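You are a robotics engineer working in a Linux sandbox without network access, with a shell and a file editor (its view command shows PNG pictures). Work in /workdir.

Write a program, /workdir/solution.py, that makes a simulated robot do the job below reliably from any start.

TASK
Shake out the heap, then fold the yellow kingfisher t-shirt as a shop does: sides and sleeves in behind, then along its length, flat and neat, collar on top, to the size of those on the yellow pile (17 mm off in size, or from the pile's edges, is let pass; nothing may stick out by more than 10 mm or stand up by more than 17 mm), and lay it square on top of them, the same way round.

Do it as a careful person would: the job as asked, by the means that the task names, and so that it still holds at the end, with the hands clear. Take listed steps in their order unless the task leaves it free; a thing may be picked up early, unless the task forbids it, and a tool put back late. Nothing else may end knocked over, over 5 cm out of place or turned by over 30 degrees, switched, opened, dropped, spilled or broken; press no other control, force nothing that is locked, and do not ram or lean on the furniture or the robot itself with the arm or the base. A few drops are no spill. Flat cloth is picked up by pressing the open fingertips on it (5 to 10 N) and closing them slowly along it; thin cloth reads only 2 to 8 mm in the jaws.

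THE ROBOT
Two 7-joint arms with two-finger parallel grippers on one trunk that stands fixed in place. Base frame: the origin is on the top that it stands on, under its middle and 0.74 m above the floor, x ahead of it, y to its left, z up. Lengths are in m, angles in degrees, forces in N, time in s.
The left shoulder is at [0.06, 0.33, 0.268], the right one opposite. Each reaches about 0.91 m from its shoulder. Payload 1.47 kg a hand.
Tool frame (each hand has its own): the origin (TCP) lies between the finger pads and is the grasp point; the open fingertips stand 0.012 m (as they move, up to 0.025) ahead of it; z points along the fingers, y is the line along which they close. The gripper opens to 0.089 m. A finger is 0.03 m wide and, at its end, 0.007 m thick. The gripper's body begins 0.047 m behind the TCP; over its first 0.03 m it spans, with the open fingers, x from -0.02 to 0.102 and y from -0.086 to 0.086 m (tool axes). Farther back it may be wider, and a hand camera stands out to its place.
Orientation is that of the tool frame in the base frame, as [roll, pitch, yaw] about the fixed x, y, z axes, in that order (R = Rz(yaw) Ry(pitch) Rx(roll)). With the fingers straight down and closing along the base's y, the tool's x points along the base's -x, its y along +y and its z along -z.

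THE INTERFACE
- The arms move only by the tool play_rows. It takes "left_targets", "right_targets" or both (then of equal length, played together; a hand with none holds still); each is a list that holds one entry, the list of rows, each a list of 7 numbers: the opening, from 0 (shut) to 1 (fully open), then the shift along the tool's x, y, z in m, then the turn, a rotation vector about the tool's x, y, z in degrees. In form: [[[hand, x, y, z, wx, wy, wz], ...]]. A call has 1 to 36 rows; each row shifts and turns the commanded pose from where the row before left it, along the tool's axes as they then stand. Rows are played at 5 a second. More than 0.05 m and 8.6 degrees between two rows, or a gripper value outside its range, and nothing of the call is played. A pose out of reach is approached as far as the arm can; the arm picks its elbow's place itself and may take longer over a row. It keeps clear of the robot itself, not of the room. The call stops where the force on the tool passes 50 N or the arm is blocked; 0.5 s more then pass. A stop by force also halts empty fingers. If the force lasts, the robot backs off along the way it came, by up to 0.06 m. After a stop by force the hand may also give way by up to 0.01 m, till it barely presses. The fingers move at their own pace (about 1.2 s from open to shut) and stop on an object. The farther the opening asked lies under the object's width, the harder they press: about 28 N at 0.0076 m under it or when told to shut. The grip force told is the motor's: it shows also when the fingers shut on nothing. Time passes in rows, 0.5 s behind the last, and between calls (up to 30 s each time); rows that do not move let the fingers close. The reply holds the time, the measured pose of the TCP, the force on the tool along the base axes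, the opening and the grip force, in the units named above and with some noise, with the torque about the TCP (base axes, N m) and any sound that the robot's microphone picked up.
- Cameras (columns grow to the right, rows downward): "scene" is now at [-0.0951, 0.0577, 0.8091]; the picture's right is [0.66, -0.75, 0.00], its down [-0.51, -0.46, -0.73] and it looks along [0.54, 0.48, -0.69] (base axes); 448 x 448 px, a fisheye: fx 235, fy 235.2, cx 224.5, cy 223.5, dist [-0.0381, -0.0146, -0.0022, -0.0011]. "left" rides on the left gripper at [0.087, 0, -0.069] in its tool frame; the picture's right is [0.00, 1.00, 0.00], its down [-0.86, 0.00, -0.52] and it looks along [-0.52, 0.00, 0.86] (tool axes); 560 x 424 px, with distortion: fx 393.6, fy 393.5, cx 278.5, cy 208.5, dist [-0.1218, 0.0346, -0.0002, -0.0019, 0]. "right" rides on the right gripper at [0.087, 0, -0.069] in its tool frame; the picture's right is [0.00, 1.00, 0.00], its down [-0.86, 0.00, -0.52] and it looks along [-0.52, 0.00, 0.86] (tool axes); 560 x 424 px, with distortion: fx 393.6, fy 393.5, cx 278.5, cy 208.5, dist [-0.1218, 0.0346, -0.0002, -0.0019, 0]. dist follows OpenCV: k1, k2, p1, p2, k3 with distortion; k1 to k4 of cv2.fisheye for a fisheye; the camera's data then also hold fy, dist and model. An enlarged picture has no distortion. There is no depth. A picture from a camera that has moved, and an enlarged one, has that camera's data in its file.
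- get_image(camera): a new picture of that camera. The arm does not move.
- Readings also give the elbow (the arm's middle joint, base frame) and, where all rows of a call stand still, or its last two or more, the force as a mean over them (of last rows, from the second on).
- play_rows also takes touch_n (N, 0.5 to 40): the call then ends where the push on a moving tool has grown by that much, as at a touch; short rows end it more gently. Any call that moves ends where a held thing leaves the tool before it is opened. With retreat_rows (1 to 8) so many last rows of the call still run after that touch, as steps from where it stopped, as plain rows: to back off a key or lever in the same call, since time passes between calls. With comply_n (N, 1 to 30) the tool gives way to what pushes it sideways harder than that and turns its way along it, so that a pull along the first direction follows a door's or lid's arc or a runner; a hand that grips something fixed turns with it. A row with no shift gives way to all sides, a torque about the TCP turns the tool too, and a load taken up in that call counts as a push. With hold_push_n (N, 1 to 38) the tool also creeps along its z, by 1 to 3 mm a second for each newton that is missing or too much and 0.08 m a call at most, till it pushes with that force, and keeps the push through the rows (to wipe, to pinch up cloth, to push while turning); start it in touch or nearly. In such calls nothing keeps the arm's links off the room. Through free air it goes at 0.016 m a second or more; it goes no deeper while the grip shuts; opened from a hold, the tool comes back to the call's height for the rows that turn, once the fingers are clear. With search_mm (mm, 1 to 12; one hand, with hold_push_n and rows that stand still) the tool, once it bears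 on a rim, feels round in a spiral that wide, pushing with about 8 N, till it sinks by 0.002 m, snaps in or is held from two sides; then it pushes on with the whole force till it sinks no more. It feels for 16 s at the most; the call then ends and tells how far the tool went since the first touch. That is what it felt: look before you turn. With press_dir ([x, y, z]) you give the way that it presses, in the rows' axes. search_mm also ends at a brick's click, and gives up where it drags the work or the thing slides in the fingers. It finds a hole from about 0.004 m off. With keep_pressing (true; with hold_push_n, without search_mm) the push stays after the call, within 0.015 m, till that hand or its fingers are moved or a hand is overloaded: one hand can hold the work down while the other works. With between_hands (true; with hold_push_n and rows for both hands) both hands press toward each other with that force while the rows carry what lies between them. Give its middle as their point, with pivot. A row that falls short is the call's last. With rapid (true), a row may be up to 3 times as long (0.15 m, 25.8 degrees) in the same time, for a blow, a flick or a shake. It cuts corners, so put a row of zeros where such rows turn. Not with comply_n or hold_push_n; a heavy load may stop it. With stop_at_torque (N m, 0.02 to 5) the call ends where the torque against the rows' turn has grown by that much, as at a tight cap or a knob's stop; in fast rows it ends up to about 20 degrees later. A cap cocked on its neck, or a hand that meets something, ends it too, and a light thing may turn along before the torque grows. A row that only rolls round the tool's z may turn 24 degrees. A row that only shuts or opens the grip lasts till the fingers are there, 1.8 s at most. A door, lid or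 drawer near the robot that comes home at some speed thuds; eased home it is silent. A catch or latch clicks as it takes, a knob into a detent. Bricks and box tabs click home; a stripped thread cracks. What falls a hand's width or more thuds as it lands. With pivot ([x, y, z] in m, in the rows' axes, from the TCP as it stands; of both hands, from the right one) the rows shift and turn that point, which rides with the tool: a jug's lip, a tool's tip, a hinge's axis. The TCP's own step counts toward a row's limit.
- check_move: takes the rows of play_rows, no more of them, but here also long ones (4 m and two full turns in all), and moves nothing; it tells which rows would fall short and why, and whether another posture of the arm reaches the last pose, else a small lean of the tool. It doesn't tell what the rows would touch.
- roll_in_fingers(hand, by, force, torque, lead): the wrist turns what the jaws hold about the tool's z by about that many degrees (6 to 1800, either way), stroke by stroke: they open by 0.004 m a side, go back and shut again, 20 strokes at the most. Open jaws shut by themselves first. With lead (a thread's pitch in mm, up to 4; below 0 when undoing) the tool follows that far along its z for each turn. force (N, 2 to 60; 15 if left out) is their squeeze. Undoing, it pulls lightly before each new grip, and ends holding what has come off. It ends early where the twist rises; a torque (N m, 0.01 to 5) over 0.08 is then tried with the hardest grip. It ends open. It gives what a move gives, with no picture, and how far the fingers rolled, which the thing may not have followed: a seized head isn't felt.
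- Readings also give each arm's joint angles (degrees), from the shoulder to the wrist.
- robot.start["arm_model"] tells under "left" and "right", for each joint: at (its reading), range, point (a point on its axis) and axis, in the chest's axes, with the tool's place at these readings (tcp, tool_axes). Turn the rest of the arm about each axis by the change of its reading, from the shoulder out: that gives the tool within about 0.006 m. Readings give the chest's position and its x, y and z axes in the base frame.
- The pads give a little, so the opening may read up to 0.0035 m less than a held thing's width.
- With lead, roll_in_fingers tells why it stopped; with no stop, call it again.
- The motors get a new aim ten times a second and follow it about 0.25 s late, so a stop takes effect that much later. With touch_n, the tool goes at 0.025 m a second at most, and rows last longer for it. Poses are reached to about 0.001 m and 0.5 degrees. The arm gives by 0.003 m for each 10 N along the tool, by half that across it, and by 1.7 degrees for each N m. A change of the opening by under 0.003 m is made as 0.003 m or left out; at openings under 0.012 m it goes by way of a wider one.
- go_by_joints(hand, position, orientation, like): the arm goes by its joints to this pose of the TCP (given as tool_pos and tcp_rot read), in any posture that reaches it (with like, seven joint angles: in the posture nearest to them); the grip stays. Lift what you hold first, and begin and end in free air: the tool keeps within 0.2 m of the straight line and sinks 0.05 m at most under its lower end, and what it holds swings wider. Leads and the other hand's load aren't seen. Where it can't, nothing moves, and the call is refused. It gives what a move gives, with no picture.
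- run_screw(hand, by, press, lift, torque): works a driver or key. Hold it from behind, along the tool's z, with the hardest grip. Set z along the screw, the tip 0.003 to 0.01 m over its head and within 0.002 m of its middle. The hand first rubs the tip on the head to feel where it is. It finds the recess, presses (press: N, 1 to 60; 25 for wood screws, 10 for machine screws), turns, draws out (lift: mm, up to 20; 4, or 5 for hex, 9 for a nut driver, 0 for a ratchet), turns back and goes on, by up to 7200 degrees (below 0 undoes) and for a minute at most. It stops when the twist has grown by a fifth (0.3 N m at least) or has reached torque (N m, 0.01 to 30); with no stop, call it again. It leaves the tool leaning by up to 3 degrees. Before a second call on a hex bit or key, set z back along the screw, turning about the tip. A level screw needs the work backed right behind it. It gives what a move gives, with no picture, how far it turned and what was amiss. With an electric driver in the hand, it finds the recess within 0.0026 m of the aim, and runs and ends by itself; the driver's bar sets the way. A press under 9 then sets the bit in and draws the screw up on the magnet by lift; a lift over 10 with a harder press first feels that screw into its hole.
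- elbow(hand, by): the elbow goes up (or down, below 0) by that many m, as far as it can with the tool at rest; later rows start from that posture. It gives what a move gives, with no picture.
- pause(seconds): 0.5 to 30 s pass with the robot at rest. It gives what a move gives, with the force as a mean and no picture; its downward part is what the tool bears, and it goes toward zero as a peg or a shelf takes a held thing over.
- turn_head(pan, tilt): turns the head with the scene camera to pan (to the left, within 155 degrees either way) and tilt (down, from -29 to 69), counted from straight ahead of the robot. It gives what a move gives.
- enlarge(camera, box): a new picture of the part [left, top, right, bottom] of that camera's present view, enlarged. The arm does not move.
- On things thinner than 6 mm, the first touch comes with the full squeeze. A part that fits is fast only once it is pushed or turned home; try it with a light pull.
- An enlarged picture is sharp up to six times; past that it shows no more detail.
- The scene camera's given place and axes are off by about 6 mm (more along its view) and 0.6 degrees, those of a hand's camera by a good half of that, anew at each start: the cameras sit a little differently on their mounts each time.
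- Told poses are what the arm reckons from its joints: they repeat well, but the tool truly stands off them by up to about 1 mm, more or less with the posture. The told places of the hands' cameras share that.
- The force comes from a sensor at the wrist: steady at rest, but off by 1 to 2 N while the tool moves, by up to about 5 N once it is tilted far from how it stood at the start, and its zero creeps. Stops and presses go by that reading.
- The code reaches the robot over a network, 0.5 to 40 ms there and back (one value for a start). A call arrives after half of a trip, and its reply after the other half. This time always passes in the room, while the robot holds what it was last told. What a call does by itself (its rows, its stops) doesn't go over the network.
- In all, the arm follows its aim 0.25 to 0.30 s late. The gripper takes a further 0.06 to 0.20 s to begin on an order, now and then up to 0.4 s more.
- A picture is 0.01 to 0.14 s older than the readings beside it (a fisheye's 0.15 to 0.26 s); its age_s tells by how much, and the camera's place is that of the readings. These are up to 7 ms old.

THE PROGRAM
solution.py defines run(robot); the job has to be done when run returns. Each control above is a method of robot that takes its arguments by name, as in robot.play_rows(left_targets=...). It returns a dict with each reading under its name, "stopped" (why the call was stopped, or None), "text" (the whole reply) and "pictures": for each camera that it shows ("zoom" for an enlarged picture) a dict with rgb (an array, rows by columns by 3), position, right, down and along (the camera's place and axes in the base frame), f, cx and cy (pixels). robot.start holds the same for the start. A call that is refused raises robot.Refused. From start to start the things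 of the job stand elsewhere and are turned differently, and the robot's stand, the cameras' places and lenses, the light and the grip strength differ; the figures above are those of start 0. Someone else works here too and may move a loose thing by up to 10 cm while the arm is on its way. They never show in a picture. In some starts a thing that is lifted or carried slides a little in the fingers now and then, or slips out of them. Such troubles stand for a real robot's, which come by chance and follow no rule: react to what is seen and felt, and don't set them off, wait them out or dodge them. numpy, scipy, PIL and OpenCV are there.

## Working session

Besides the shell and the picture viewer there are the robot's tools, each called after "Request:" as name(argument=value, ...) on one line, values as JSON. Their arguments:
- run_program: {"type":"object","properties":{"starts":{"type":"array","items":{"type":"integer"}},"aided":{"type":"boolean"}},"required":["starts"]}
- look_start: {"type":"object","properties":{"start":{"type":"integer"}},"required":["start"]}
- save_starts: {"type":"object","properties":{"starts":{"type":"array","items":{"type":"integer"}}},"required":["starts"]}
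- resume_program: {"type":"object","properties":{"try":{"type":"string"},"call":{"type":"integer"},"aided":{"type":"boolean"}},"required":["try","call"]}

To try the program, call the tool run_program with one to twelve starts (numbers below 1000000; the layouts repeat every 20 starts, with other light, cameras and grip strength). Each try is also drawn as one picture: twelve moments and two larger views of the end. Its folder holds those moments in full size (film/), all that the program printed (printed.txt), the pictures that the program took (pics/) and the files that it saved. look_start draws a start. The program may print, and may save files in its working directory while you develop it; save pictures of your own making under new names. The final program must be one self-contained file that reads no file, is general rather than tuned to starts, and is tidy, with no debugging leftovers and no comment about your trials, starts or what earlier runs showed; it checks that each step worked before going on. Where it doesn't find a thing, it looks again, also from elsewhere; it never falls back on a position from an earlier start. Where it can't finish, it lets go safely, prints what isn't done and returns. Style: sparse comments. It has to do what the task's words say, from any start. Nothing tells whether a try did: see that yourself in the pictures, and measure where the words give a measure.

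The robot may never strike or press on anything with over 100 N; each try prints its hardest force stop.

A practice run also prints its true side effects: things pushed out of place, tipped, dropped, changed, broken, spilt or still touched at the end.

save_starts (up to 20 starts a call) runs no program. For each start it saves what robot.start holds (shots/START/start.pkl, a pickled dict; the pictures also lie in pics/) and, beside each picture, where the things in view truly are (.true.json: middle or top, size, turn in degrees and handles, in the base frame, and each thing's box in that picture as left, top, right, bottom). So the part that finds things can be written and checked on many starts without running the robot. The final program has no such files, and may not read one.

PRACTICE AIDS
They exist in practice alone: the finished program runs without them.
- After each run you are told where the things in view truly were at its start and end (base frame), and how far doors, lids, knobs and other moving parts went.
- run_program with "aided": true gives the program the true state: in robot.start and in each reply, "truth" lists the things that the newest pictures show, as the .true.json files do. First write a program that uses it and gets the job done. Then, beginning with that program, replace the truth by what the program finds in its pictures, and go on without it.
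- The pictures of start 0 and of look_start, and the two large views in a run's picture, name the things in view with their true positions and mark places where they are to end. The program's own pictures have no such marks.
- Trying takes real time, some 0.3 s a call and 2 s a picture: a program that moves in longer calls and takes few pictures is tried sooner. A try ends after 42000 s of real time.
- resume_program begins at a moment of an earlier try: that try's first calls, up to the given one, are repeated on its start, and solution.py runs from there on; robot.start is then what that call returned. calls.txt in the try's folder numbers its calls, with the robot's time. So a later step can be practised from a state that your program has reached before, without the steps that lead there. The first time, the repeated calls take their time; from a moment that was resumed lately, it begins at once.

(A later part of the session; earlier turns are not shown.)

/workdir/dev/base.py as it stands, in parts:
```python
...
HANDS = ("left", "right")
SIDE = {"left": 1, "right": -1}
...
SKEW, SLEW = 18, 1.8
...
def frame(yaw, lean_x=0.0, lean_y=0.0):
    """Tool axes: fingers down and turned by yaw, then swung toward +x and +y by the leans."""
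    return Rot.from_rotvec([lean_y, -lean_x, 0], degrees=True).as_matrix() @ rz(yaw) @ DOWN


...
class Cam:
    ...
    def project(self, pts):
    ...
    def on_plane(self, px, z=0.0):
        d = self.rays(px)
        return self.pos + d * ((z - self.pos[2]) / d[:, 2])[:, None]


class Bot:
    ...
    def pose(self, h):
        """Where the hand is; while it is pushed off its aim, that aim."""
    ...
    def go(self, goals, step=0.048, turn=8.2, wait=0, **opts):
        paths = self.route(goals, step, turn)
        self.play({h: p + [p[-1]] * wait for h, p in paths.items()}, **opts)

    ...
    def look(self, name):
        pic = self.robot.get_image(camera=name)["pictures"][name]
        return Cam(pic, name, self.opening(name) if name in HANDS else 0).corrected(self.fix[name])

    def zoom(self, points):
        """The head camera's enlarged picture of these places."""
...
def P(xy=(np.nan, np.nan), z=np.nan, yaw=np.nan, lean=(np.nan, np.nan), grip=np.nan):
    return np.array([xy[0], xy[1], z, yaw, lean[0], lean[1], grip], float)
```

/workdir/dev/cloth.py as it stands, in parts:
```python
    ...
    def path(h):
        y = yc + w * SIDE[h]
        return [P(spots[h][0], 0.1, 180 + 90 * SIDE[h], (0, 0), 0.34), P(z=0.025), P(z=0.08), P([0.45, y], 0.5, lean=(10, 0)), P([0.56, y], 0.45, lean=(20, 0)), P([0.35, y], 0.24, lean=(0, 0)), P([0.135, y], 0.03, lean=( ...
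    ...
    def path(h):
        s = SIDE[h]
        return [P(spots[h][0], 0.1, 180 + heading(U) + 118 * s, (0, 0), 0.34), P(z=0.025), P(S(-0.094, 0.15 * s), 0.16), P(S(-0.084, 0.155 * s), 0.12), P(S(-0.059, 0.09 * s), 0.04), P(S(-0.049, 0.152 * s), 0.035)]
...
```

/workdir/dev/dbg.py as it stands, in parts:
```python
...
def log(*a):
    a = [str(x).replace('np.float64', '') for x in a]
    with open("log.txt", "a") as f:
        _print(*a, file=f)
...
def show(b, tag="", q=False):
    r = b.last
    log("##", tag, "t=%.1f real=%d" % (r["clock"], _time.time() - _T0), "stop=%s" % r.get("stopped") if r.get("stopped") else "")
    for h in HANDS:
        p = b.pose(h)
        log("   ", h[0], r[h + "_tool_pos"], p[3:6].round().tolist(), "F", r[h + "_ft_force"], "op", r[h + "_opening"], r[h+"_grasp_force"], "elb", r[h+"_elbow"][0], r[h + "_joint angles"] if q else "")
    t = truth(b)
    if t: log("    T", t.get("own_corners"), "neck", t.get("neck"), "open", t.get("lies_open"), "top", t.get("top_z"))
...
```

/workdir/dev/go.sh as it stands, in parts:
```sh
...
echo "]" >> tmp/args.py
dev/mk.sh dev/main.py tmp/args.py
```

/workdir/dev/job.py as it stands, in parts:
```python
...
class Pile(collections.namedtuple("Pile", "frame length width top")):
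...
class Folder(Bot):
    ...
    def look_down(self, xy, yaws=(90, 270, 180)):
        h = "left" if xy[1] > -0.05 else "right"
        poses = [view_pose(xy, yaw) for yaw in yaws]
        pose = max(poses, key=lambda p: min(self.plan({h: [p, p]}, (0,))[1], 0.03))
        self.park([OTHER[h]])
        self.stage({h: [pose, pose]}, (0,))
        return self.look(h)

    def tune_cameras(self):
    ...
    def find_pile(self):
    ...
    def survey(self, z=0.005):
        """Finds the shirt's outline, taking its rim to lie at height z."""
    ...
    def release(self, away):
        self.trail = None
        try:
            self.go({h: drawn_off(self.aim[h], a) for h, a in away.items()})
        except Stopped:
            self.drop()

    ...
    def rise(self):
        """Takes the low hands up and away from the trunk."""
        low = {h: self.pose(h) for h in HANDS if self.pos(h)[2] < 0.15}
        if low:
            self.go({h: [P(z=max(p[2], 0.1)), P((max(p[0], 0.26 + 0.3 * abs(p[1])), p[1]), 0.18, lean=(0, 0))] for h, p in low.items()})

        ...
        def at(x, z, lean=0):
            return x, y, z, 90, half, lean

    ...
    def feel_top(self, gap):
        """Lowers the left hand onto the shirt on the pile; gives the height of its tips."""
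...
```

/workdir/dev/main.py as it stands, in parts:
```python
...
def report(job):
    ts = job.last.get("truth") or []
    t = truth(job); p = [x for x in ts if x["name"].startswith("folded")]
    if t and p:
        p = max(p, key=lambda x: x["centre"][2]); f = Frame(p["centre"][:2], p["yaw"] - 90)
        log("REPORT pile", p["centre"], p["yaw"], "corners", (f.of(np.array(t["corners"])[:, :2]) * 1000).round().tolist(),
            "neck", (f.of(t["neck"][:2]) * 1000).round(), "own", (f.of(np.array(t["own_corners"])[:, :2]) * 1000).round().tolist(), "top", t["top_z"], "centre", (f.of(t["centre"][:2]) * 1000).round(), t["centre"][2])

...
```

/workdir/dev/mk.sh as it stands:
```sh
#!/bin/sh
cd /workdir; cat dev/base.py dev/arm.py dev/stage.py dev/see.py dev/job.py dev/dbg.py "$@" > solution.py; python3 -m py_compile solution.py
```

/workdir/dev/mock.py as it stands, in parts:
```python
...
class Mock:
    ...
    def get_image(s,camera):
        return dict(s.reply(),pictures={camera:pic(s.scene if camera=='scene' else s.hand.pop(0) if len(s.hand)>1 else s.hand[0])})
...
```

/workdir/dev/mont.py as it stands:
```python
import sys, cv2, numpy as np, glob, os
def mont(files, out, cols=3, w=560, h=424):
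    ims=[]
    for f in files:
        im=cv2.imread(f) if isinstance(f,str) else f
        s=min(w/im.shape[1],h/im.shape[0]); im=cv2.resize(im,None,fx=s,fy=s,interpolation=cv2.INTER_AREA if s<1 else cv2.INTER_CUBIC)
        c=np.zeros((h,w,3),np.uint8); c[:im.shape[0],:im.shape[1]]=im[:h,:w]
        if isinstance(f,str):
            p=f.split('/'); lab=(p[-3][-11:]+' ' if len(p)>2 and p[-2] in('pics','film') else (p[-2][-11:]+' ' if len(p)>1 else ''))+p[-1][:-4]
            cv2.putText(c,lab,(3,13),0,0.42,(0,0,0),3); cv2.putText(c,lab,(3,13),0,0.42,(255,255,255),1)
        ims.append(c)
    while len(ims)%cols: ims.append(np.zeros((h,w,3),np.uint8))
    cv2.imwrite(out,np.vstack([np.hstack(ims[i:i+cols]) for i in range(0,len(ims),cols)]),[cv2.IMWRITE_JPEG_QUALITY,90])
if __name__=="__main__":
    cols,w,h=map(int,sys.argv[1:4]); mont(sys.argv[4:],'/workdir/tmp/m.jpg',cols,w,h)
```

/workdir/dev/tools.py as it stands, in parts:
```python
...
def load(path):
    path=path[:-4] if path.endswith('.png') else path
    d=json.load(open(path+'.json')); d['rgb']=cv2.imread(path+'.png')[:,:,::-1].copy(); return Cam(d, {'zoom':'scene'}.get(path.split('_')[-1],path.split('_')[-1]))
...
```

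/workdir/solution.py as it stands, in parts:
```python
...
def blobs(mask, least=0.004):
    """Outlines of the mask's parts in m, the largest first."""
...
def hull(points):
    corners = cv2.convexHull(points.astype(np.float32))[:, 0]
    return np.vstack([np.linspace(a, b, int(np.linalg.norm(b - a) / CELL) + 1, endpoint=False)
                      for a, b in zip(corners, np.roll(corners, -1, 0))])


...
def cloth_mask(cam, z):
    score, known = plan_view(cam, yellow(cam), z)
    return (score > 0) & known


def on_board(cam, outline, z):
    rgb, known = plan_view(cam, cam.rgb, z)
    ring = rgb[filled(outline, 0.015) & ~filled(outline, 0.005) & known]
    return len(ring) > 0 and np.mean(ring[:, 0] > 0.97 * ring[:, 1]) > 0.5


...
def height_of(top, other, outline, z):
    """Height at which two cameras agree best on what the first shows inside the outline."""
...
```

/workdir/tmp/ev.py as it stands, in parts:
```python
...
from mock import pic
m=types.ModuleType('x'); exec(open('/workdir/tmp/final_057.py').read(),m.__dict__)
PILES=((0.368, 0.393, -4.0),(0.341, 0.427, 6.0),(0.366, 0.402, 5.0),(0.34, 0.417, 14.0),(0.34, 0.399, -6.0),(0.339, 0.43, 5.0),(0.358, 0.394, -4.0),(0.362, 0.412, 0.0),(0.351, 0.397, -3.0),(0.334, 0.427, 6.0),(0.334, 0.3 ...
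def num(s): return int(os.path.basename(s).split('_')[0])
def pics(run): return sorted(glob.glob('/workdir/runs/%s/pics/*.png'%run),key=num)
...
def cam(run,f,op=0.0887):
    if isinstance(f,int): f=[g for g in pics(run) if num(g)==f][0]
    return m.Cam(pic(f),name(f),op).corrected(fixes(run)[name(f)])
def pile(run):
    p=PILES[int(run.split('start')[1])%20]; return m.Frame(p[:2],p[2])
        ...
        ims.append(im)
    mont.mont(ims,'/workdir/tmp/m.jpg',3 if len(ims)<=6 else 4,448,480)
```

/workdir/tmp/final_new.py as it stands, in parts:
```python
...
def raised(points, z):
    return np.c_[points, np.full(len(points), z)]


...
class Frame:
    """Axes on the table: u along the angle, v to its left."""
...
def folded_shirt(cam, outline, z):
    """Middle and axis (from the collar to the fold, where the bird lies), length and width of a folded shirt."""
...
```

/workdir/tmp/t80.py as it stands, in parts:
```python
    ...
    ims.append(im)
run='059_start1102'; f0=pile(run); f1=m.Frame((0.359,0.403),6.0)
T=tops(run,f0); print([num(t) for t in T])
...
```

```bash
cd /workdir && python3 - <<'EOF'
import sys; sys.path.insert(0,'/workdir/tmp')
from ev import *
ims=[]
for run,ns in (('059_start1102',(163,172,173,175,177)),('059_start1102',(575,583,584,586,588))):
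    for n in ns:
        s=[g for g in pics(run) if num(g)==n]
        if s:
            im=cv2.imread(s[0]); cv2.putText(im,str(n),(4,24),0,0.8,(0,0,255),2); ims.append(im)
mont.mont(ims,'/workdir/tmp/m.jpg',5,380,350)
EOF
```

```text
(no output)
```

View /workdir/tmp/m.jpg

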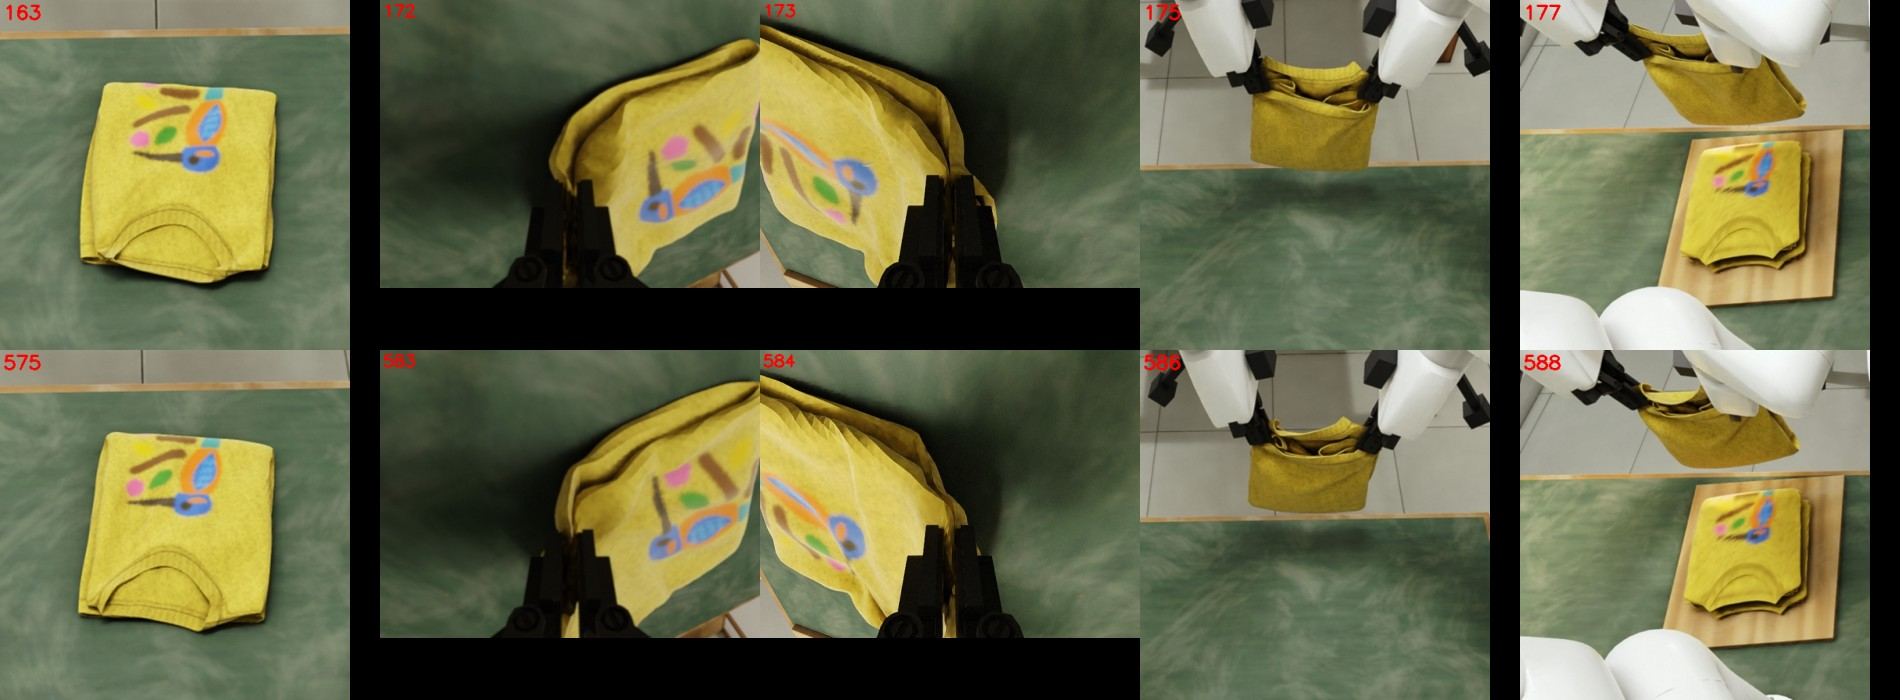

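```bash
cd /workdir && python3 - <<'EOF'
import pickle
fix={k:v.round(6).tolist() for k,v in pickle.load(open('runs/059_start1102/fix.pkl','rb')).items()}
src=open('dev/main.py').read()
head=src[:src.index('NAMES =')]
open('dev/e22.py','w').write(head+'''
FIX=%r
def peek(job, tag):
    f = job.pile.frame
    job.zoom([(*f.at(u, v), z) for u in (-0.19, 0.15) for v in (-0.13, 0.13) for z in (0, 0.1)])
    r = job.robot.get_image(camera="scene")
    job.last["truth"] = r.get("truth")
    show(job, tag); report(job)

def run(robot):
    job = Folder(robot)
    job.head = job.look("scene")
    job.fix = {k: np.array(v) for k, v in FIX.items()}
    job.pile = Pile(Frame((0.366, 0.402), 5.0), 0.229, 0.189, 0.053)
    peek(job, "laid"); job.look("left"); job.look("right")
    job.aim = {h: job.pose(h) for h in HANDS}
    job.stacked = True
    job.release({h: 3 + 180 - SKEW * s for h, s in SIDE.items()})
    peek(job, "released"); job.look("left"); job.look("right")
    job.go({"left": P(job.pile.frame.at(0.03, 0.1), 0.25, lean=(0, 0)), "right": P((0.4, 0.05), 0.25, lean=(0, 0))})
    peek(job, "up")
''' % fix)
EOF
dev/mk.sh dev/e22.py
```

```text
(no output)
```

Request:
resume_program(try="059_start1102", call=152, aided=true)

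```text
start 1102: the program ran to its end; ended at 292 s after 13 calls; force stops 0; side effects: none; picture: runs/060_start1102/film.png
truly, at the start (base frame, m): yellow kingfisher t-shirt middle [0.281, 0.093, 0.032], its own corners (two of the hem, then the upper outer ends) [[0.285, 0.014, 0.001], [0.276, 0.086, 0.001], [0.379, 0.142, 0.001], [0.204, 0.038, 0.001]], the middle of its top edge [0.303, 0.177, 0.005], 21% lying open; folded yellow t-shirt middle [0.366, 0.402, 0.043], turned 95.0 degrees; folded yellow t-shirt middle [0.354, 0.394, 0.022], turned 93.0 degrees; shirt ware board middle [0.361, 0.397, 0.006], turned 94.0 degrees
truly, at the end (base frame, m): yellow kingfisher t-shirt middle [0.369, 0.4, 0.065], its own corners (two of the hem, then the upper outer ends) [[0.291, 0.378, 0.061], [0.267, 0.426, 0.062], [0.387, 0.356, 0.062], [0.337, 0.453, 0.069]], the middle of its top edge [0.248, 0.397, 0.05], 28% lying open; folded yellow t-shirt middle [0.366, 0.402, 0.043], turned 95.0 degrees; folded yellow t-shirt middle [0.354, 0.394, 0.022], turned 93.0 degrees; shirt ware board middle [0.361, 0.397, 0.006], turned 94.0 degrees
```

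```bash
cd /workdir && cp tmp/final_058.py solution.py && cat runs/060_start1102/log.txt && cat runs/060_start1102/calls.txt | tail -16 && ls runs/060_start1102/pics | grep png | tr '\n' ' ' && python3 - <<'EOF'
import sys; sys.path.insert(0,'/workdir/tmp')
from ev import *
ims=[]
for s in pics('060_start1102'):
    if 'scene' in s or num(s)==0: continue
    im=cv2.imread(s); cv2.putText(im,os.path.basename(s),(4,24),0,0.8,(0,0,255),2); ims.append(im)
mont.mont(ims,'/workdir/tmp/m.jpg',3,560,448)
EOF
```

```text
## laid t=287.6 real=1785 
    l [0.3098, 0.464, 0.0858] [256.0, -20.0, 5.0] F [-10.2, 1.6, 33.4] op 0.0053 19.9 elb 0.048 
    r [0.3085, 0.3298, 0.0855] [113.0, 12.0, 5.0] F [0.0, 1.6, 9.5] op 0.0048 27.9 elb 0.1468 
    T [[0.299, 0.381, 0.06], [0.285, 0.427, 0.07], [0.395, 0.355, 0.062], [0.352, 0.456, 0.067]] neck [0.269, 0.403, 0.078] open 0.25 top 0.099
REPORT pile [0.366, 0.402, 0.043] 95.0 corners [[103.0, -92.0], [102.0, 87.0], [-62.0, 83.0], [-63.0, -89.0]] neck [-97.   9.] own [[-69.0, -15.0], [-79.0, 32.0], [25.0, -49.0], [-9.0, 55.0]] top 0.099 centre [15. -2.] 0.065
SHORT 0.011 []
## released t=290.1 real=1837 
    l [0.2735, 0.4712, 0.1551] [257.0, -19.0, 5.0] F [-0.1, -0.2, -0.3] op 0.0288 0.1 elb -0.0468 
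    r [0.2751, 0.3146, 0.1557] [113.0, -0.0, 5.0] F [0.1, 0.1, 0.0] op 0.03 0.0 elb 0.154 
    T [[0.291, 0.378, 0.061], [0.267, 0.426, 0.062], [0.387, 0.356, 0.062], [0.337, 0.453, 0.069]] neck [0.248, 0.397, 0.05] open 0.28 top 0.092
REPORT pile [0.366, 0.402, 0.043] 95.0 corners [[96.0, -91.0], [89.0, 92.0], [-116.0, 74.0], [-113.0, -82.0]] neck [-118.    5.] own [[-77.0, -17.0], [-97.0, 33.0], [17.0, -48.0], [-24.0, 53.0]] top 0.092 centre [ 3. -2.] 0.065
## up t=292.2 real=1847 
    l [0.3879, 0.5043, 0.2501] [257.0, -0.0, 0.0] F [-0.3, -0.3, -0.2] op 0.0288 0.1 elb -0.0329 
    r [0.399, 0.0497, 0.2502] [113.0, -0.0, 0.0] F [-0.2, -0.3, -0.6] op 0.03 0.0 elb 0.119 
    T [[0.291, 0.378, 0.061], [0.267, 0.426, 0.062], [0.387, 0.356, 0.062], [0.337, 0.453, 0.069]] neck [0.248, 0.397, 0.05] open 0.28 top 0.092
REPORT pile [0.366, 0.402, 0.043] 95.0 corners [[96.0, -91.0], [89.0, 92.0], [-116.0, 74.0], [-113.0, -82.0]] neck [-118.    5.] own [[-77.0, -17.0], [-97.0, 33.0], [17.0, -48.0], [-24.0, 53.0]] top 0.092 centre [ 3. -2.] 0.065
150 283.7 s play_rows
151 283.7 s enlarge
152 287.6 s play_rows
153 287.6 s get_image
154 287.6 s enlarge
155 287.6 s get_image
156 287.6 s get_image
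157 287.7 s get_image
158 290.1 s play_rows
159 290.2 s enlarge
160 290.2 s get_image
161 290.2 s get_image
162 290.2 s get_image
163 292.2 s play_rows
164 292.2 s enlarge
165 292.2 s get_image
185_scene.png 186_zoom.png 187_scene.png 188_left.png 189_right.png 191_zoom.png 192_scene.png 193_left.png 194_right.png 196_zoom.png 197_scene.png 
```

View /workdir/tmp/m.jpg

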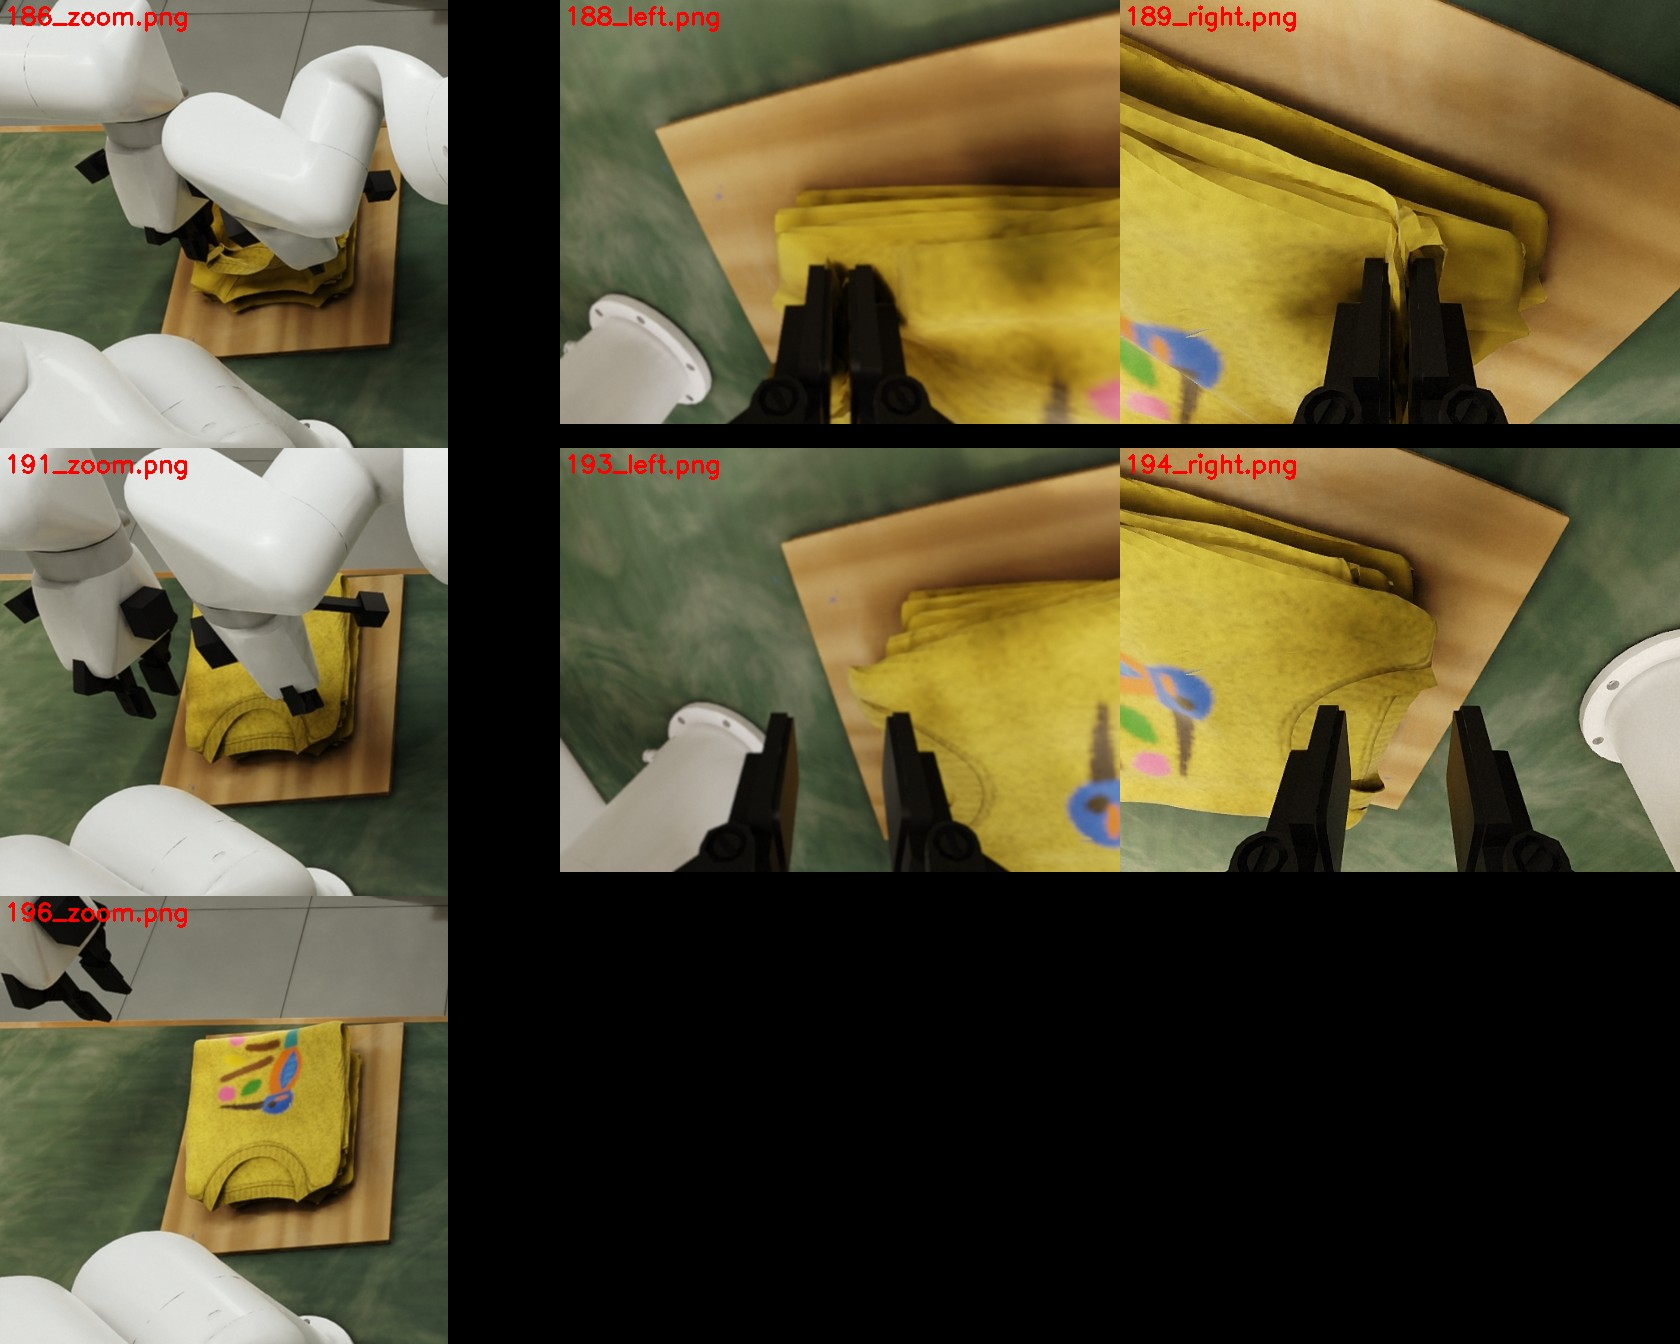

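```bash
cd /workdir && sed -n 305,392p solution.py; cat > tmp/t81.py <<'EOF'
import sys; sys.path.insert(0,'/workdir/tmp')
from ev import *
def down(run): return [s for s in pics(run) if s.endswith('left.png') and json.load(open(s[:-3]+'json'))['along'][2]<-0.97]
def pairs(run):
    f=pile(run); D=down(run); P=[json.load(open(s[:-3]+'json'))['position'] for s in D]
    return [(D[i],D[i+1]) for i in range(len(D)-1) if abs(P[i][1]-f.origin[1])<0.04 and abs(P[i+1][1]-f.origin[1]+0.12)<0.03 and num(D[i+1])-num(D[i])<5]
def feels(run):
    L=[l.split() for l in open('/workdir/runs/'+run+'/calls.txt') if l[0].isdigit()]
    t0=0; s=[]
    for n,t,_,c in (l[:4] for l in L):
        t=float(t); s.append((c,t-t0)); t0=t
    out=[]
    for i in range(len(s)-5):
        if [c for c,_ in s[i:i+4]]==['play_rows']*4 and 7.2<s[i][1]<8.6 and 5.6<s[i+3][1]<7:
            k=i
            while s[k-1][0]=='play_rows': k-=1
            out.append(i-k-2)
    return out
if __name__=='__main__':
  for r in sorted(glob.glob('/workdir/runs/05[789]_*')):
    run=os.path.basename(r); zs=[]
    for a,b in pairs(run):
        top,other=cam(run,a),cam(run,b)
        found=[m.hull(o) for o in m.blobs(m.cloth_mask(top,0.05),0.01) if m.on_board(top,o,0.05)]
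        zs.append(round(1000*m.height_of(top,other,found[0],0.05),1))
    n=feels(run)
    print(run,[float(z) for z in zs],'feel steps',n,'felt z',[round(float(zs[-1]+26-2*k),1) for k in n])
EOF
python3 tmp/t81.py
```

```text
def raised(points, z):
    return np.c_[points, np.full(len(points), z)]


def cloth_mask(cam, z):
    score, known = plan_view(cam, yellow(cam), z)
    return (score > 0) & known


def on_board(cam, outline, z):
    rgb, known = plan_view(cam, cam.rgb, z)
    ring = rgb[filled(outline, 0.015) & ~filled(outline, 0.005) & known]
    return len(ring) > 0 and np.mean(ring[:, 0] > 0.97 * ring[:, 1]) > 0.5


def bare_share(cam, region, z):
    """How much of the region shows a colour other than the shirts'."""
    rgb, known = plan_view(cam, cam.rgb, z)
    bare = ~cloth_mask(cam, z) & (np.ptp(rgb, axis=2) > 0.15 * rgb.max(2)) & (rgb.max(2) > 45)
    return (bare & region & known).sum() / max((region & known).sum(), 1)


def same_shape(a, b):
    """Whether two outlines differ by little more than a shift and a turn."""
    a, b = (o - GRID[filled(o)].mean(0) for o in (hull(a), hull(b)))
    turned = [Frame((0, 0), angle).of(a) for angle in range(-30, 31, 2)]
    return min(max(cKDTree(p).query(q)[0].max() for p, q in ((t, b), (b, t))) for t in turned) < 0.018


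def height_of(top, other, outline, z):
    """Height at which two cameras agree best on what the first shows inside the outline."""
    px = top.project(raised(GRID[filled(outline, -0.015)][::7], z))
    tints = [cv2.GaussianBlur(yellowness(c.rgb), (0, 0), 1) for c in (top, other)]

    def sample(k, at):
        return ndimage.map_coordinates(tints[k], at.T[::-1], order=1, mode="nearest")

    heights = np.arange(0.0, 0.15, 0.001)
    fits = [np.corrcoef(sample(0, px), sample(1, other.project(top.on_plane(px, h))))[0, 1] for h in heights]
    return heights[np.argmax(fits)]


class Frame:
    """Axes on the table: u along the angle, v to its left."""

    def __init__(self, origin, angle):
        self.origin, self.angle = np.array(origin, float), angle
        self.U, self.V = unit(angle), unit(angle + 90)

    def at(self, u, v):
        return self.origin + u * self.U + v * self.V

    def of(self, xy):
        return (np.asarray(xy) - self.origin) @ np.array([self.U, self.V]).T


def edge_line(uv, side, low, high):
    """Slope and offset of the outline's left (1) or right (-1) edge between two values of u."""
    u = np.arange(low, high, 0.004)
    v = np.array([side * (side * uv[np.abs(uv[:, 0] - at) < 0.002, 1]).max(initial=-1) for at in u])
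    keep = np.abs(v) < 1
    if keep.sum() < 4:
        raise Upset("the shirt does not have the expected outline")
    for _ in range(3):
        line = np.polyfit(u[keep], v[keep], 1)
        off = np.abs(np.polyval(line, u) - v)
        keep = off <= max(0.0015, np.percentile(off, 70))
    return line


def folded_shirt(cam, outline, z):
    """Middle and axis (from the collar to the fold, where the bird lies), length and width of a folded shirt."""
    middle, (a, b), angle = cv2.minAreaRect(outline.astype(np.float32))
    f = Frame(middle, nearest(angle + 90 * (b > a), 0, 180))
    bird = GRID[filled(outline) & (plan_view(cam, blue(cam), z)[0] > 0.5)]
    f = Frame(middle, f.angle + 180 * (f.of(bird)[:, 0].sum() < 0))
    uv = f.of(outline)
    slopes = [edge_line(uv, s, -0.075, 0.085)[0] for s in (1, -1)] + [-edge_line(uv[:, ::-1], 1, -0.07, 0.07)[0]]
    f = Frame(middle, nearest(f.angle + math.degrees(np.median(slopes)), 0))
    uv = f.of(outline)
    left, right = (edge_line(uv, s, -0.075, 0.085)[1] for s in (1, -1))
    fold, tips = edge_line(uv[:, ::-1], 1, -0.07, 0.07)[1], uv[:, 0].min()
    return Frame(f.at((fold + tips) / 2, (left + right) / 2), f.angle), fold - tips, left - right


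def edge_at(uv, side, u, reach=0.01):
057_start900 [44.0, 42.0] feel steps [3] felt z [62.0]
057_start901 [45.0, 44.0] feel steps [4] felt z [62.0]
057_start902 [48.0, 48.0] feel steps [6] felt z [62.0]
057_start903 [45.0, 49.0] feel steps [7] felt z [61.0]
057_start905 [47.0, 47.0] feel steps [6] felt z [61.0]
057_start906 [47.0, 47.0, 47.0] feel steps [5, 6] felt z [63.0, 61.0]
057_start908 [43.0, 46.0] feel steps [5] felt z [62.0]
057_start912 [48.0, 46.0] feel steps [5] felt z [62.0]
057_start913 [43.0, 42.0] feel steps [3] felt z [62.0]
057_start917 [46.0, 45.0] feel steps [5] felt z [61.0]
057_start918 [46.0, 46.0] feel steps [5] felt z [62.0]
057_start919 [50.0, 47.0] feel steps [6] felt z [61.0]
058_start1000 [44.0, 46.0] feel steps [5] felt z [62.0]
058_start1004 [50.0, 49.0] feel steps [6] felt z [63.0]
058_start1006 [44.0, 44.0] feel steps [4] felt z [62.0]
058_start1007 [42.0, 41.0] feel steps [3] felt z [61.0]
058_start1009 [44.0, 50.0] feel steps [7] felt z [62.0]
058_start1010 [49.0, 48.0] feel steps [6] felt z [62.0]
058_start1011 [46.0, 46.0] feel steps [5] felt z [62.0]
058_start1012 [48.0, 49.0] feel steps [7] felt z [61.0]
058_start1014 [50.0, 49.0] feel steps [7] felt z [61.0]
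058_start1015 [47.0, 47.0] feel steps [4] felt z [65.0]
058_start1016 [46.0, 46.0] feel steps [5] felt z [62.0]
058_start1019 [47.0, 49.0] feel steps [6] felt z [63.0]
059_start1101 [40.0, 41.0] feel steps [2] felt z [63.0]
059_start1102 [42.0, 37.0, 40.0] feel steps [1, 2] felt z [64.0, 62.0]
059_start1103 [46.0, 44.0] feel steps [4] felt z [62.0]
059_start1105 [45.0, 48.0] feel steps [5] felt z [64.0]
059_start1108 [47.0, 48.0] feel steps [6] felt z [62.0]
059_start1113 [50.0, 48.0] feel steps [6] felt z [62.0]
059_start1117 [47.0, 46.0, 46.0] feel steps [5] felt z [62.0]
059_start1118 [46.0, 46.0] feel steps [5] felt z [62.0]
```

```bash
cd /workdir && grep -n "show(" dev/job.py | tail -12; for d in runs/04[5-9]_* runs/05[0-6]_*; do [ -f $d/log.txt ] && { echo $d; grep -A2 -E "^## (laid on|stacked|on pile|down)" $d/log.txt | cut -c1-120 | tail -3; }; done | head -100
```

```text
343:        self.go({h: P(z=z + 0.15) for h in places}); show(self, "patted")
387:        self.carry(paths, self.pinch(spots, paths), 0.048); show(self, "folded")
419:        self.carry(draw, turns); show(self, "drawn")
427:        self.carry({h: over(g, h, line + s * ahead) for h, s in SIDE.items()}, turns); show(self, "collar folded")
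452:            self.go({h: poses + YAW * self.stage({h: poses})[h]}); show(self, "tucked")
497:        self.carry({h: lift[h][:2] for h in HANDS}, turns); show(self, "raised")
503:        self.carry({h: lift[h][2:] for h in HANDS}, turns); show(self, "lifted")
513:        self.carry(down, turns, 0.03); show(self, "laid", True)
516:        self.release(away(pile)); show(self, "released", True)
527:            self.go({"left": tip_pose(at, z, yaw, gap=gap)}); show(self, "felt %.3f" % z)
560:            self.play({"left": [np.r_[self.aim["left"][:6], JAW / FULL * t] for t in np.r_[np.arange(7, 1, -1) / 8, 0, 0]]}); show(self, "taken", True)
579:                log("UPSET in", NAMES[step], why); show(self, "upset", True); dbg_look(self, "scene")
runs/045_start601
runs/045_start604
runs/045_start608
runs/045_start609
runs/045_start614
runs/045_start617
runs/046_start0
runs/046_start614
runs/047_start0
runs/047_start614
runs/048_start622
runs/048_start625
runs/048_start626
runs/048_start628
runs/048_start632
runs/048_start634
runs/048_start637
runs/048_start639
runs/050_start723
runs/051_start723
runs/053_start723
runs/054_start723
runs/056_start833
```

```bash
cd /workdir && grep -n "def find_pile" -A20 dev/job.py; grep -n "def feel_top" -A52 dev/job.py; for d in runs/048_* runs/045_*; do echo $d $(grep -E "^STATE before (smooth|stack)" $d/log.txt | tail -1 | grep -oE "'pile': [^u]*") ; grep -A2 -E "^## laid t" $d/log.txt | tail -2 | cut -c1-100; done
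```

```text
75:    def find_pile(self):
76-        def piles(cam, z):
77-            return [hull(o) for o in blobs(cloth_mask(cam, z), 0.01) if on_board(cam, o, z)]
78-
79-        places = ([self.pile.frame.origin] if self.pile else []) + LOOKOUTS
80-        for xy in places:
81-            top = self.look_down(xy)
82-            found = piles(top, 0.05)
83-            if found and np.linalg.norm(found[0].mean(0) - xy) > 0.03:
84-                top = self.look_down(found[0].mean(0))
85-                found = piles(top, 0.05)
86-            if found:
87-                z = height_of(top, self.look_down(found[0].mean(0) - (0, 0.12)), found[0], 0.05)
88-                self.pile = Pile(*folded_shirt(top, hull(top.on_plane(top.project(raised(found[0], 0.05)), z)[:, :2]), z), z)
89-                log("pile", self.pile.frame.origin.round(4), round(self.pile.frame.angle, 1), np.round(self.pile[1:], 4))
90-                return
91-        raise Upset("the yellow pile was not found")
92-
93-    def loose_cloth(self, cam, z):
94-        """The camera's plan of yellow cloth other than the pile."""
95-        f, length, width, top = self.pile
518:    def feel_top(self, gap):
519-        """Lowers the left hand onto the shirt on the pile; gives the height of its tips."""
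520-        at, yaw, z = self.pile.frame.at(0.03, 0), self.pile.frame.angle + 180, self.pile.top + 0.026
521-        self.park(["right"])
522-        yaw += self.stage({"left": [tip_pose(at, z + up, yaw, gap=gap) for up in (0.12, 0.04)]})["left"]
523-        self.go({"left": tip_pose(at, z + 0.04, yaw, gap=gap)})
524-        rest = self.force("left")[2]
525-        while self.force("left")[2] < rest + 4 and z > self.pile.top + 0.006:
526-            z -= 0.002
527-            self.go({"left": tip_pose(at, z, yaw, gap=gap)}); show(self, "felt %.3f" % z)
528-        return z
529-
530-    def smooth(self):
531-        """Pats the shirt flat on the pile, as deep as a first press shows that it gives."""
532-        pile = self.pile.frame
533-        self.go({"left": P(pile.at(0.03, 0.1), 0.25, lean=(0, 0)), "right": P((0.4, 0.05), 0.25, lean=(0, 0))})
534-        end_views(self)  #DBG
535-        z = self.feel_top(0.014)
536-        self.go({"left": self.aim["left"] + 0.055 * UP})
537-        rows = ((0.092, (0, 0.035, -0.035, 0.07, -0.07), 0), (0.055, (0.07, 0.025, -0.025, -0.07), 0),
538-                (0.018, (-0.07, -0.025, 0.025, 0.07), 0), (-0.02, (0.07, 0.025, -0.025, -0.07), -5),
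539-                (-0.057, (-0.07, -0.035, 0.035, 0.07), -12), (-0.088, (0.07, 0.042, -0.042, -0.07), -15))
540-        for u, vs, lean in rows:
541-            places = {"left": [pile.at(u, v) for v in vs]}
542-            self.pat(places, {"left": pile.angle}, z + 0.002 - lean * 0.0002, z + 0.04, (lean, 0), staged=lean == 0)
543-
544-    def faults(self):
545-        """What keeps the shirt from lying square on the pile, as seen from above."""
546-        f, length, width, top = self.pile
547-        cam = self.look_down(f.origin)
548-        self.park()
549-        found = [o for o in blobs(cloth_mask(cam, top + 0.02), 0.01) if np.linalg.norm(o.mean(0) - f.origin) < 0.1]
550-        if not found or blobs(self.loose_cloth(self.look("scene"), 0.005)):
551-            return ["the shirt does not lie on the pile"]
552-        uv = f.of(found[0])
553-        over = np.r_[uv.max(0), -uv.min(0)] - np.array([length, width] * 2) / 2; log("over", over.round(4), print_share(cam, raised(found[0], top + 0.02)))
554-        return ["the shirt is not square with the pile's edges"] * int(np.abs(over).max() > 0.017)
555-
556-    def take_off(self):
557-        """Pinches a badly laid shirt up from the pile and heaps it before the trunk."""
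558-        if not blobs(self.loose_cloth(self.look("scene"), 0.005), 0.02):
559-            self.feel_top(JAW)
560-            self.play({"left": [np.r_[self.aim["left"][:6], JAW / FULL * t] for t in np.r_[np.arange(7, 1, -1) / 8, 0, 0]]}); show(self, "taken", True)
561-            if not self.holds("left"):
562-                raise Upset("it could not be taken off again")
563-            self.go({"left": [P(z=0.2), P(z=0.5), P((0.4, 0.05), 0.5), P((0.4, MIDDLE_Y), 0.35), P((0.33, MIDDLE_Y), 0.08)]}, 0.03)
564-        self.drop()
565-        self.stacked = False
566-
567-    def fold_and_stack(self):
568-        """After a hitch that left the shirt as it was, that step is done again; after other upsets, all of them."""
569-        steps = [self.spread, self.press_sleeves, lambda: self.fold_side(-1), lambda: self.fold_side(1), self.fold_up, self.stack]
570-        step = upsets = 0
runs/048_start622 'pile': [[0.36556, 0.40108], 5.381, 0.22189792749169768, 0.18102803085724886, 0.045], '
    l [0.3074, 0.4593, 0.0868] [257.0, -20.0, 4.0] F [-1.0, -2.5, 13.6] op 0.0061 11.9 elb 0.0421 [3
    r [0.3068, 0.3255, 0.0872] [113.0, 11.0, 5.0] F [-0.3, 0.4, 4.2] op 0.004 26.0 elb 0.1489 [68.6,
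runs/048_start625 'pile': [[0.33963, 0.42703], 5.348, 0.22016491436860613, 0.18042388649850458, 0.045], '
    l [0.2845, 0.4865, 0.0873] [257.0, -20.0, 4.0] F [-2.3, -0.4, 14.2] op 0.0053 28.1 elb -0.01 [47
    r [0.2842, 0.3532, 0.0859] [113.0, 11.0, 5.0] F [-0.1, -0.1, 3.5] op 0.004 27.9 elb 0.137 [72.8,
runs/048_start626 'pile': [[0.35489, 0.39232], -2.899, 0.21930738404359745, 0.17984761457393977, 0.05], '
    l [0.3018, 0.4583, 0.0878] [249.0, -19.0, 7.0] F [-1.0, -0.7, 5.2] op 0.0061 8.8 elb 0.0001 [56.
    r [0.2812, 0.3274, 0.0895] [105.0, 11.0, 3.0] F [-0.4, 0.4, 1.3] op 0.0061 8.7 elb 0.1361 [71.7,
runs/048_start628 'pile': [[0.35048, 0.39554], -3.131, 0.22293982372777948, 0.18135936848470002, 0.041], '
    l [0.2977, 0.462, 0.0865] [249.0, -19.0, 7.0] F [-3.4, -0.9, 21.6] op 0.004 28.1 elb -0.0069 [57
    r [0.2769, 0.3316, 0.0851] [105.0, 12.0, 3.0] F [1.0, -2.5, 8.1] op 0.004 28.0 elb 0.1329 [72.7,
runs/048_start632 'pile': [[0.35773, 0.38715], -1.676, 0.22291193038320686, 0.18204888157669702, 0.042], '
    l [0.3046, 0.4545, 0.0862] [250.0, -19.0, 7.0] F [-6.1, -1.1, 20.8] op 0.0053 16.7 elb 0.0099 [5
    r [0.2883, 0.3213, 0.0846] [106.0, 12.0, 3.0] F [0.3, 0.8, 5.3] op 0.0036 25.6 elb 0.136 [71.8, 
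runs/048_start634 'pile': [[0.33589, 0.41], -9.334, 0.22015312250805263, 0.1798872761380464, 0.049], '
    l [0.2939, 0.4809, 0.0892] [243.0, -18.0, 9.0] F [-0.5, 0.3, 7.5] op 0.0043 27.5 elb 0.007 [39.8
    r [0.2598, 0.3532, 0.0873] [99.0, 12.0, 2.0] F [0.2, 1.0, 1.3] op 0.0043 28.2 elb 0.1222 [76.5, 
runs/048_start637 'pile': [[0.33776, 0.40748], 0.804, 0.220935471295813, 0.1806691090851018, 0.042], '
    l [0.2861, 0.4712, 0.0857] [253.0, -19.0, 6.0] F [-3.6, -1.1, 18.1] op 0.0044 18.3 elb 0.0102 [3
    r [0.2749, 0.339, 0.086] [109.0, 11.0, 4.0] F [0.1, -0.5, 6.2] op 0.0048 27.8 elb 0.131 [73.7, 5
runs/048_start639 'pile': [[0.33899, 0.41218], 0.114, 0.2187048649398651, 0.17858271697976025, 0.049], '
    l [0.2856, 0.4759, 0.0887] [252.0, -19.0, 6.0] F [-0.9, 0.1, 5.8] op 0.0053 17.8 elb -0.025 [56.
    r [0.274, 0.344, 0.0878] [108.0, 11.0, 4.0] F [0.4, -0.8, 2.2] op 0.0048 18.5 elb 0.134 [72.8, 5
runs/045_start601 'pile': [[0.34084, 0.42569], 6.3, 0.2207980458486348, 0.1800085170379449, 0.048], '
    l [0.2872, 0.4841, 0.0881] [258.0, -20.0, 4.0] F [0.4, -1.2, 9.1] op 0.0047 19.9 elb -0.007 [46.
    r [0.2877, 0.35, 0.0889] [114.0, 11.0, 5.0] F [-0.4, -0.1, 2.6] op 0.0061 15.7 elb 0.143 [70.7, 
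runs/045_start604 'pile': [[0.33908, 0.39753], -5.816, 0.22031094965707618, 0.179614350126674, 0.045], '
    l [0.2899, 0.4672, 0.0869] [246.0, -18.0, 8.0] F [-0.9, -3.2, 13.3] op 0.0053 27.8 elb 0.0091 [4
    r [0.2614, 0.3382, 0.0851] [102.0, 12.0, 3.0] F [0.3, 0.3, 3.0] op 0.0036 28.3 elb 0.13 [73.3, 5
runs/045_start608 'pile': [[0.35022, 0.39589], -2.04, 0.22157986919918998, 0.18095948748528923, 0.042], '
    l [0.3068, 0.4612, 0.0869] [250.0, -19.0, 7.0] F [-1.3, -0.8, 17.6] op 0.004 20.0 elb 0.0069 [58
    r [0.2882, 0.33, 0.0841] [106.0, 12.0, 3.0] F [0.1, -0.4, 4.0] op 0.0043 20.1 elb 0.1431 [69.8, 
runs/045_start609 'pile': [[0.33234, 0.42471], 6.754, 0.22012187236062736, 0.18063146637549476, 0.045], '
    l [0.2779, 0.4833, 0.0869] [259.0, -20.0, 4.0] F [-2.4, -1.7, 15.2] op 0.0048 27.5 elb -0.0081 [
    r [0.2794, 0.3497, 0.086] [115.0, 11.0, 5.0] F [0.0, 0.0, 2.8] op 0.004 27.3 elb 0.147 [68.9, 52
runs/045_start614 'pile': [[0.33726, 0.41035], -9.556, 0.22097862933921308, 0.1804104158580854, 0.044], '
runs/045_start617 'pile': [[0.3369, 0.40693], 0.504, 0.22175980747046187, 0.18045383200665185, 0.044], '
    l [0.277, 0.4716, 0.0831] [253.0, -19.0, 6.0] F [-0.3, -0.8, 5.6] op 0.004 27.7 elb 0.0001 [36.1
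    r [0.2639, 0.3384, 0.0858] [109.0, 11.0, 4.0] F [-0.1, 0.6, 3.5] op 0.0044 28.5 elb 0.1381 [70.8
```

```bash
cd /workdir && python3 - <<'EOF'
p='dev/job.py'; s=open(p).read()
def rep(a,b):
    global s
    assert s.count(a)==1,a
    s=s.replace(a,b)
rep('''            return [hull(o) for o in blobs(cloth_mask(cam, z), 0.01) if on_board(cam, o, z)]

''','''            return [hull(o) for o in blobs(cloth_mask(cam, z), 0.01) if on_board(cam, o, z)]

        def at_height(z):
            return Pile(*folded_shirt(top, hull(top.on_plane(top.project(raised(found[0], 0.05)), z)[:, :2]), z), z)

''')
rep('''                z = height_of(top, self.look_down(found[0].mean(0) - (0, 0.12)), found[0], 0.05)
                self.pile = Pile(*folded_shirt(top, hull(top.on_plane(top.project(raised(found[0], 0.05)), z)[:, :2]), z), z)
''','''                self.pile = at_height(height_of(top, self.look_down(found[0].mean(0) - (0, 0.12)), found[0], 0.05))
                log("pile seen", self.pile.frame.origin.round(4), round(self.pile.frame.angle, 1), np.round(self.pile[1:], 4))
                # A touch tells the height better than the pictures do; the rim lies a little under the middle.
                self.pile = at_height(self.feel_top(0.014, -0.006) - 0.004)
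                self.rise()
''')
rep('''    def feel_top(self, gap):
        """Lowers the left hand onto the shirt on the pile; gives the height of its tips."""
''','''    def feel_top(self, gap, lowest=0.006):
        """Lowers the left hand onto the pile or the shirt on it; gives the height of its tips."""
''')
rep("and z > self.pile.top + 0.006:","and z > self.pile.top + lowest:")
open(p,'w').write(s)
open('dev/e23.py','w').write('''
def run(robot):
    job = Folder(robot)
    job.tune_cameras(); job.find_pile(); show(job, "found"); job.survey(); show(job, "surveyed")
''')
EOF
dev/mk.sh dev/e23.py
```

```text
(no output)
```

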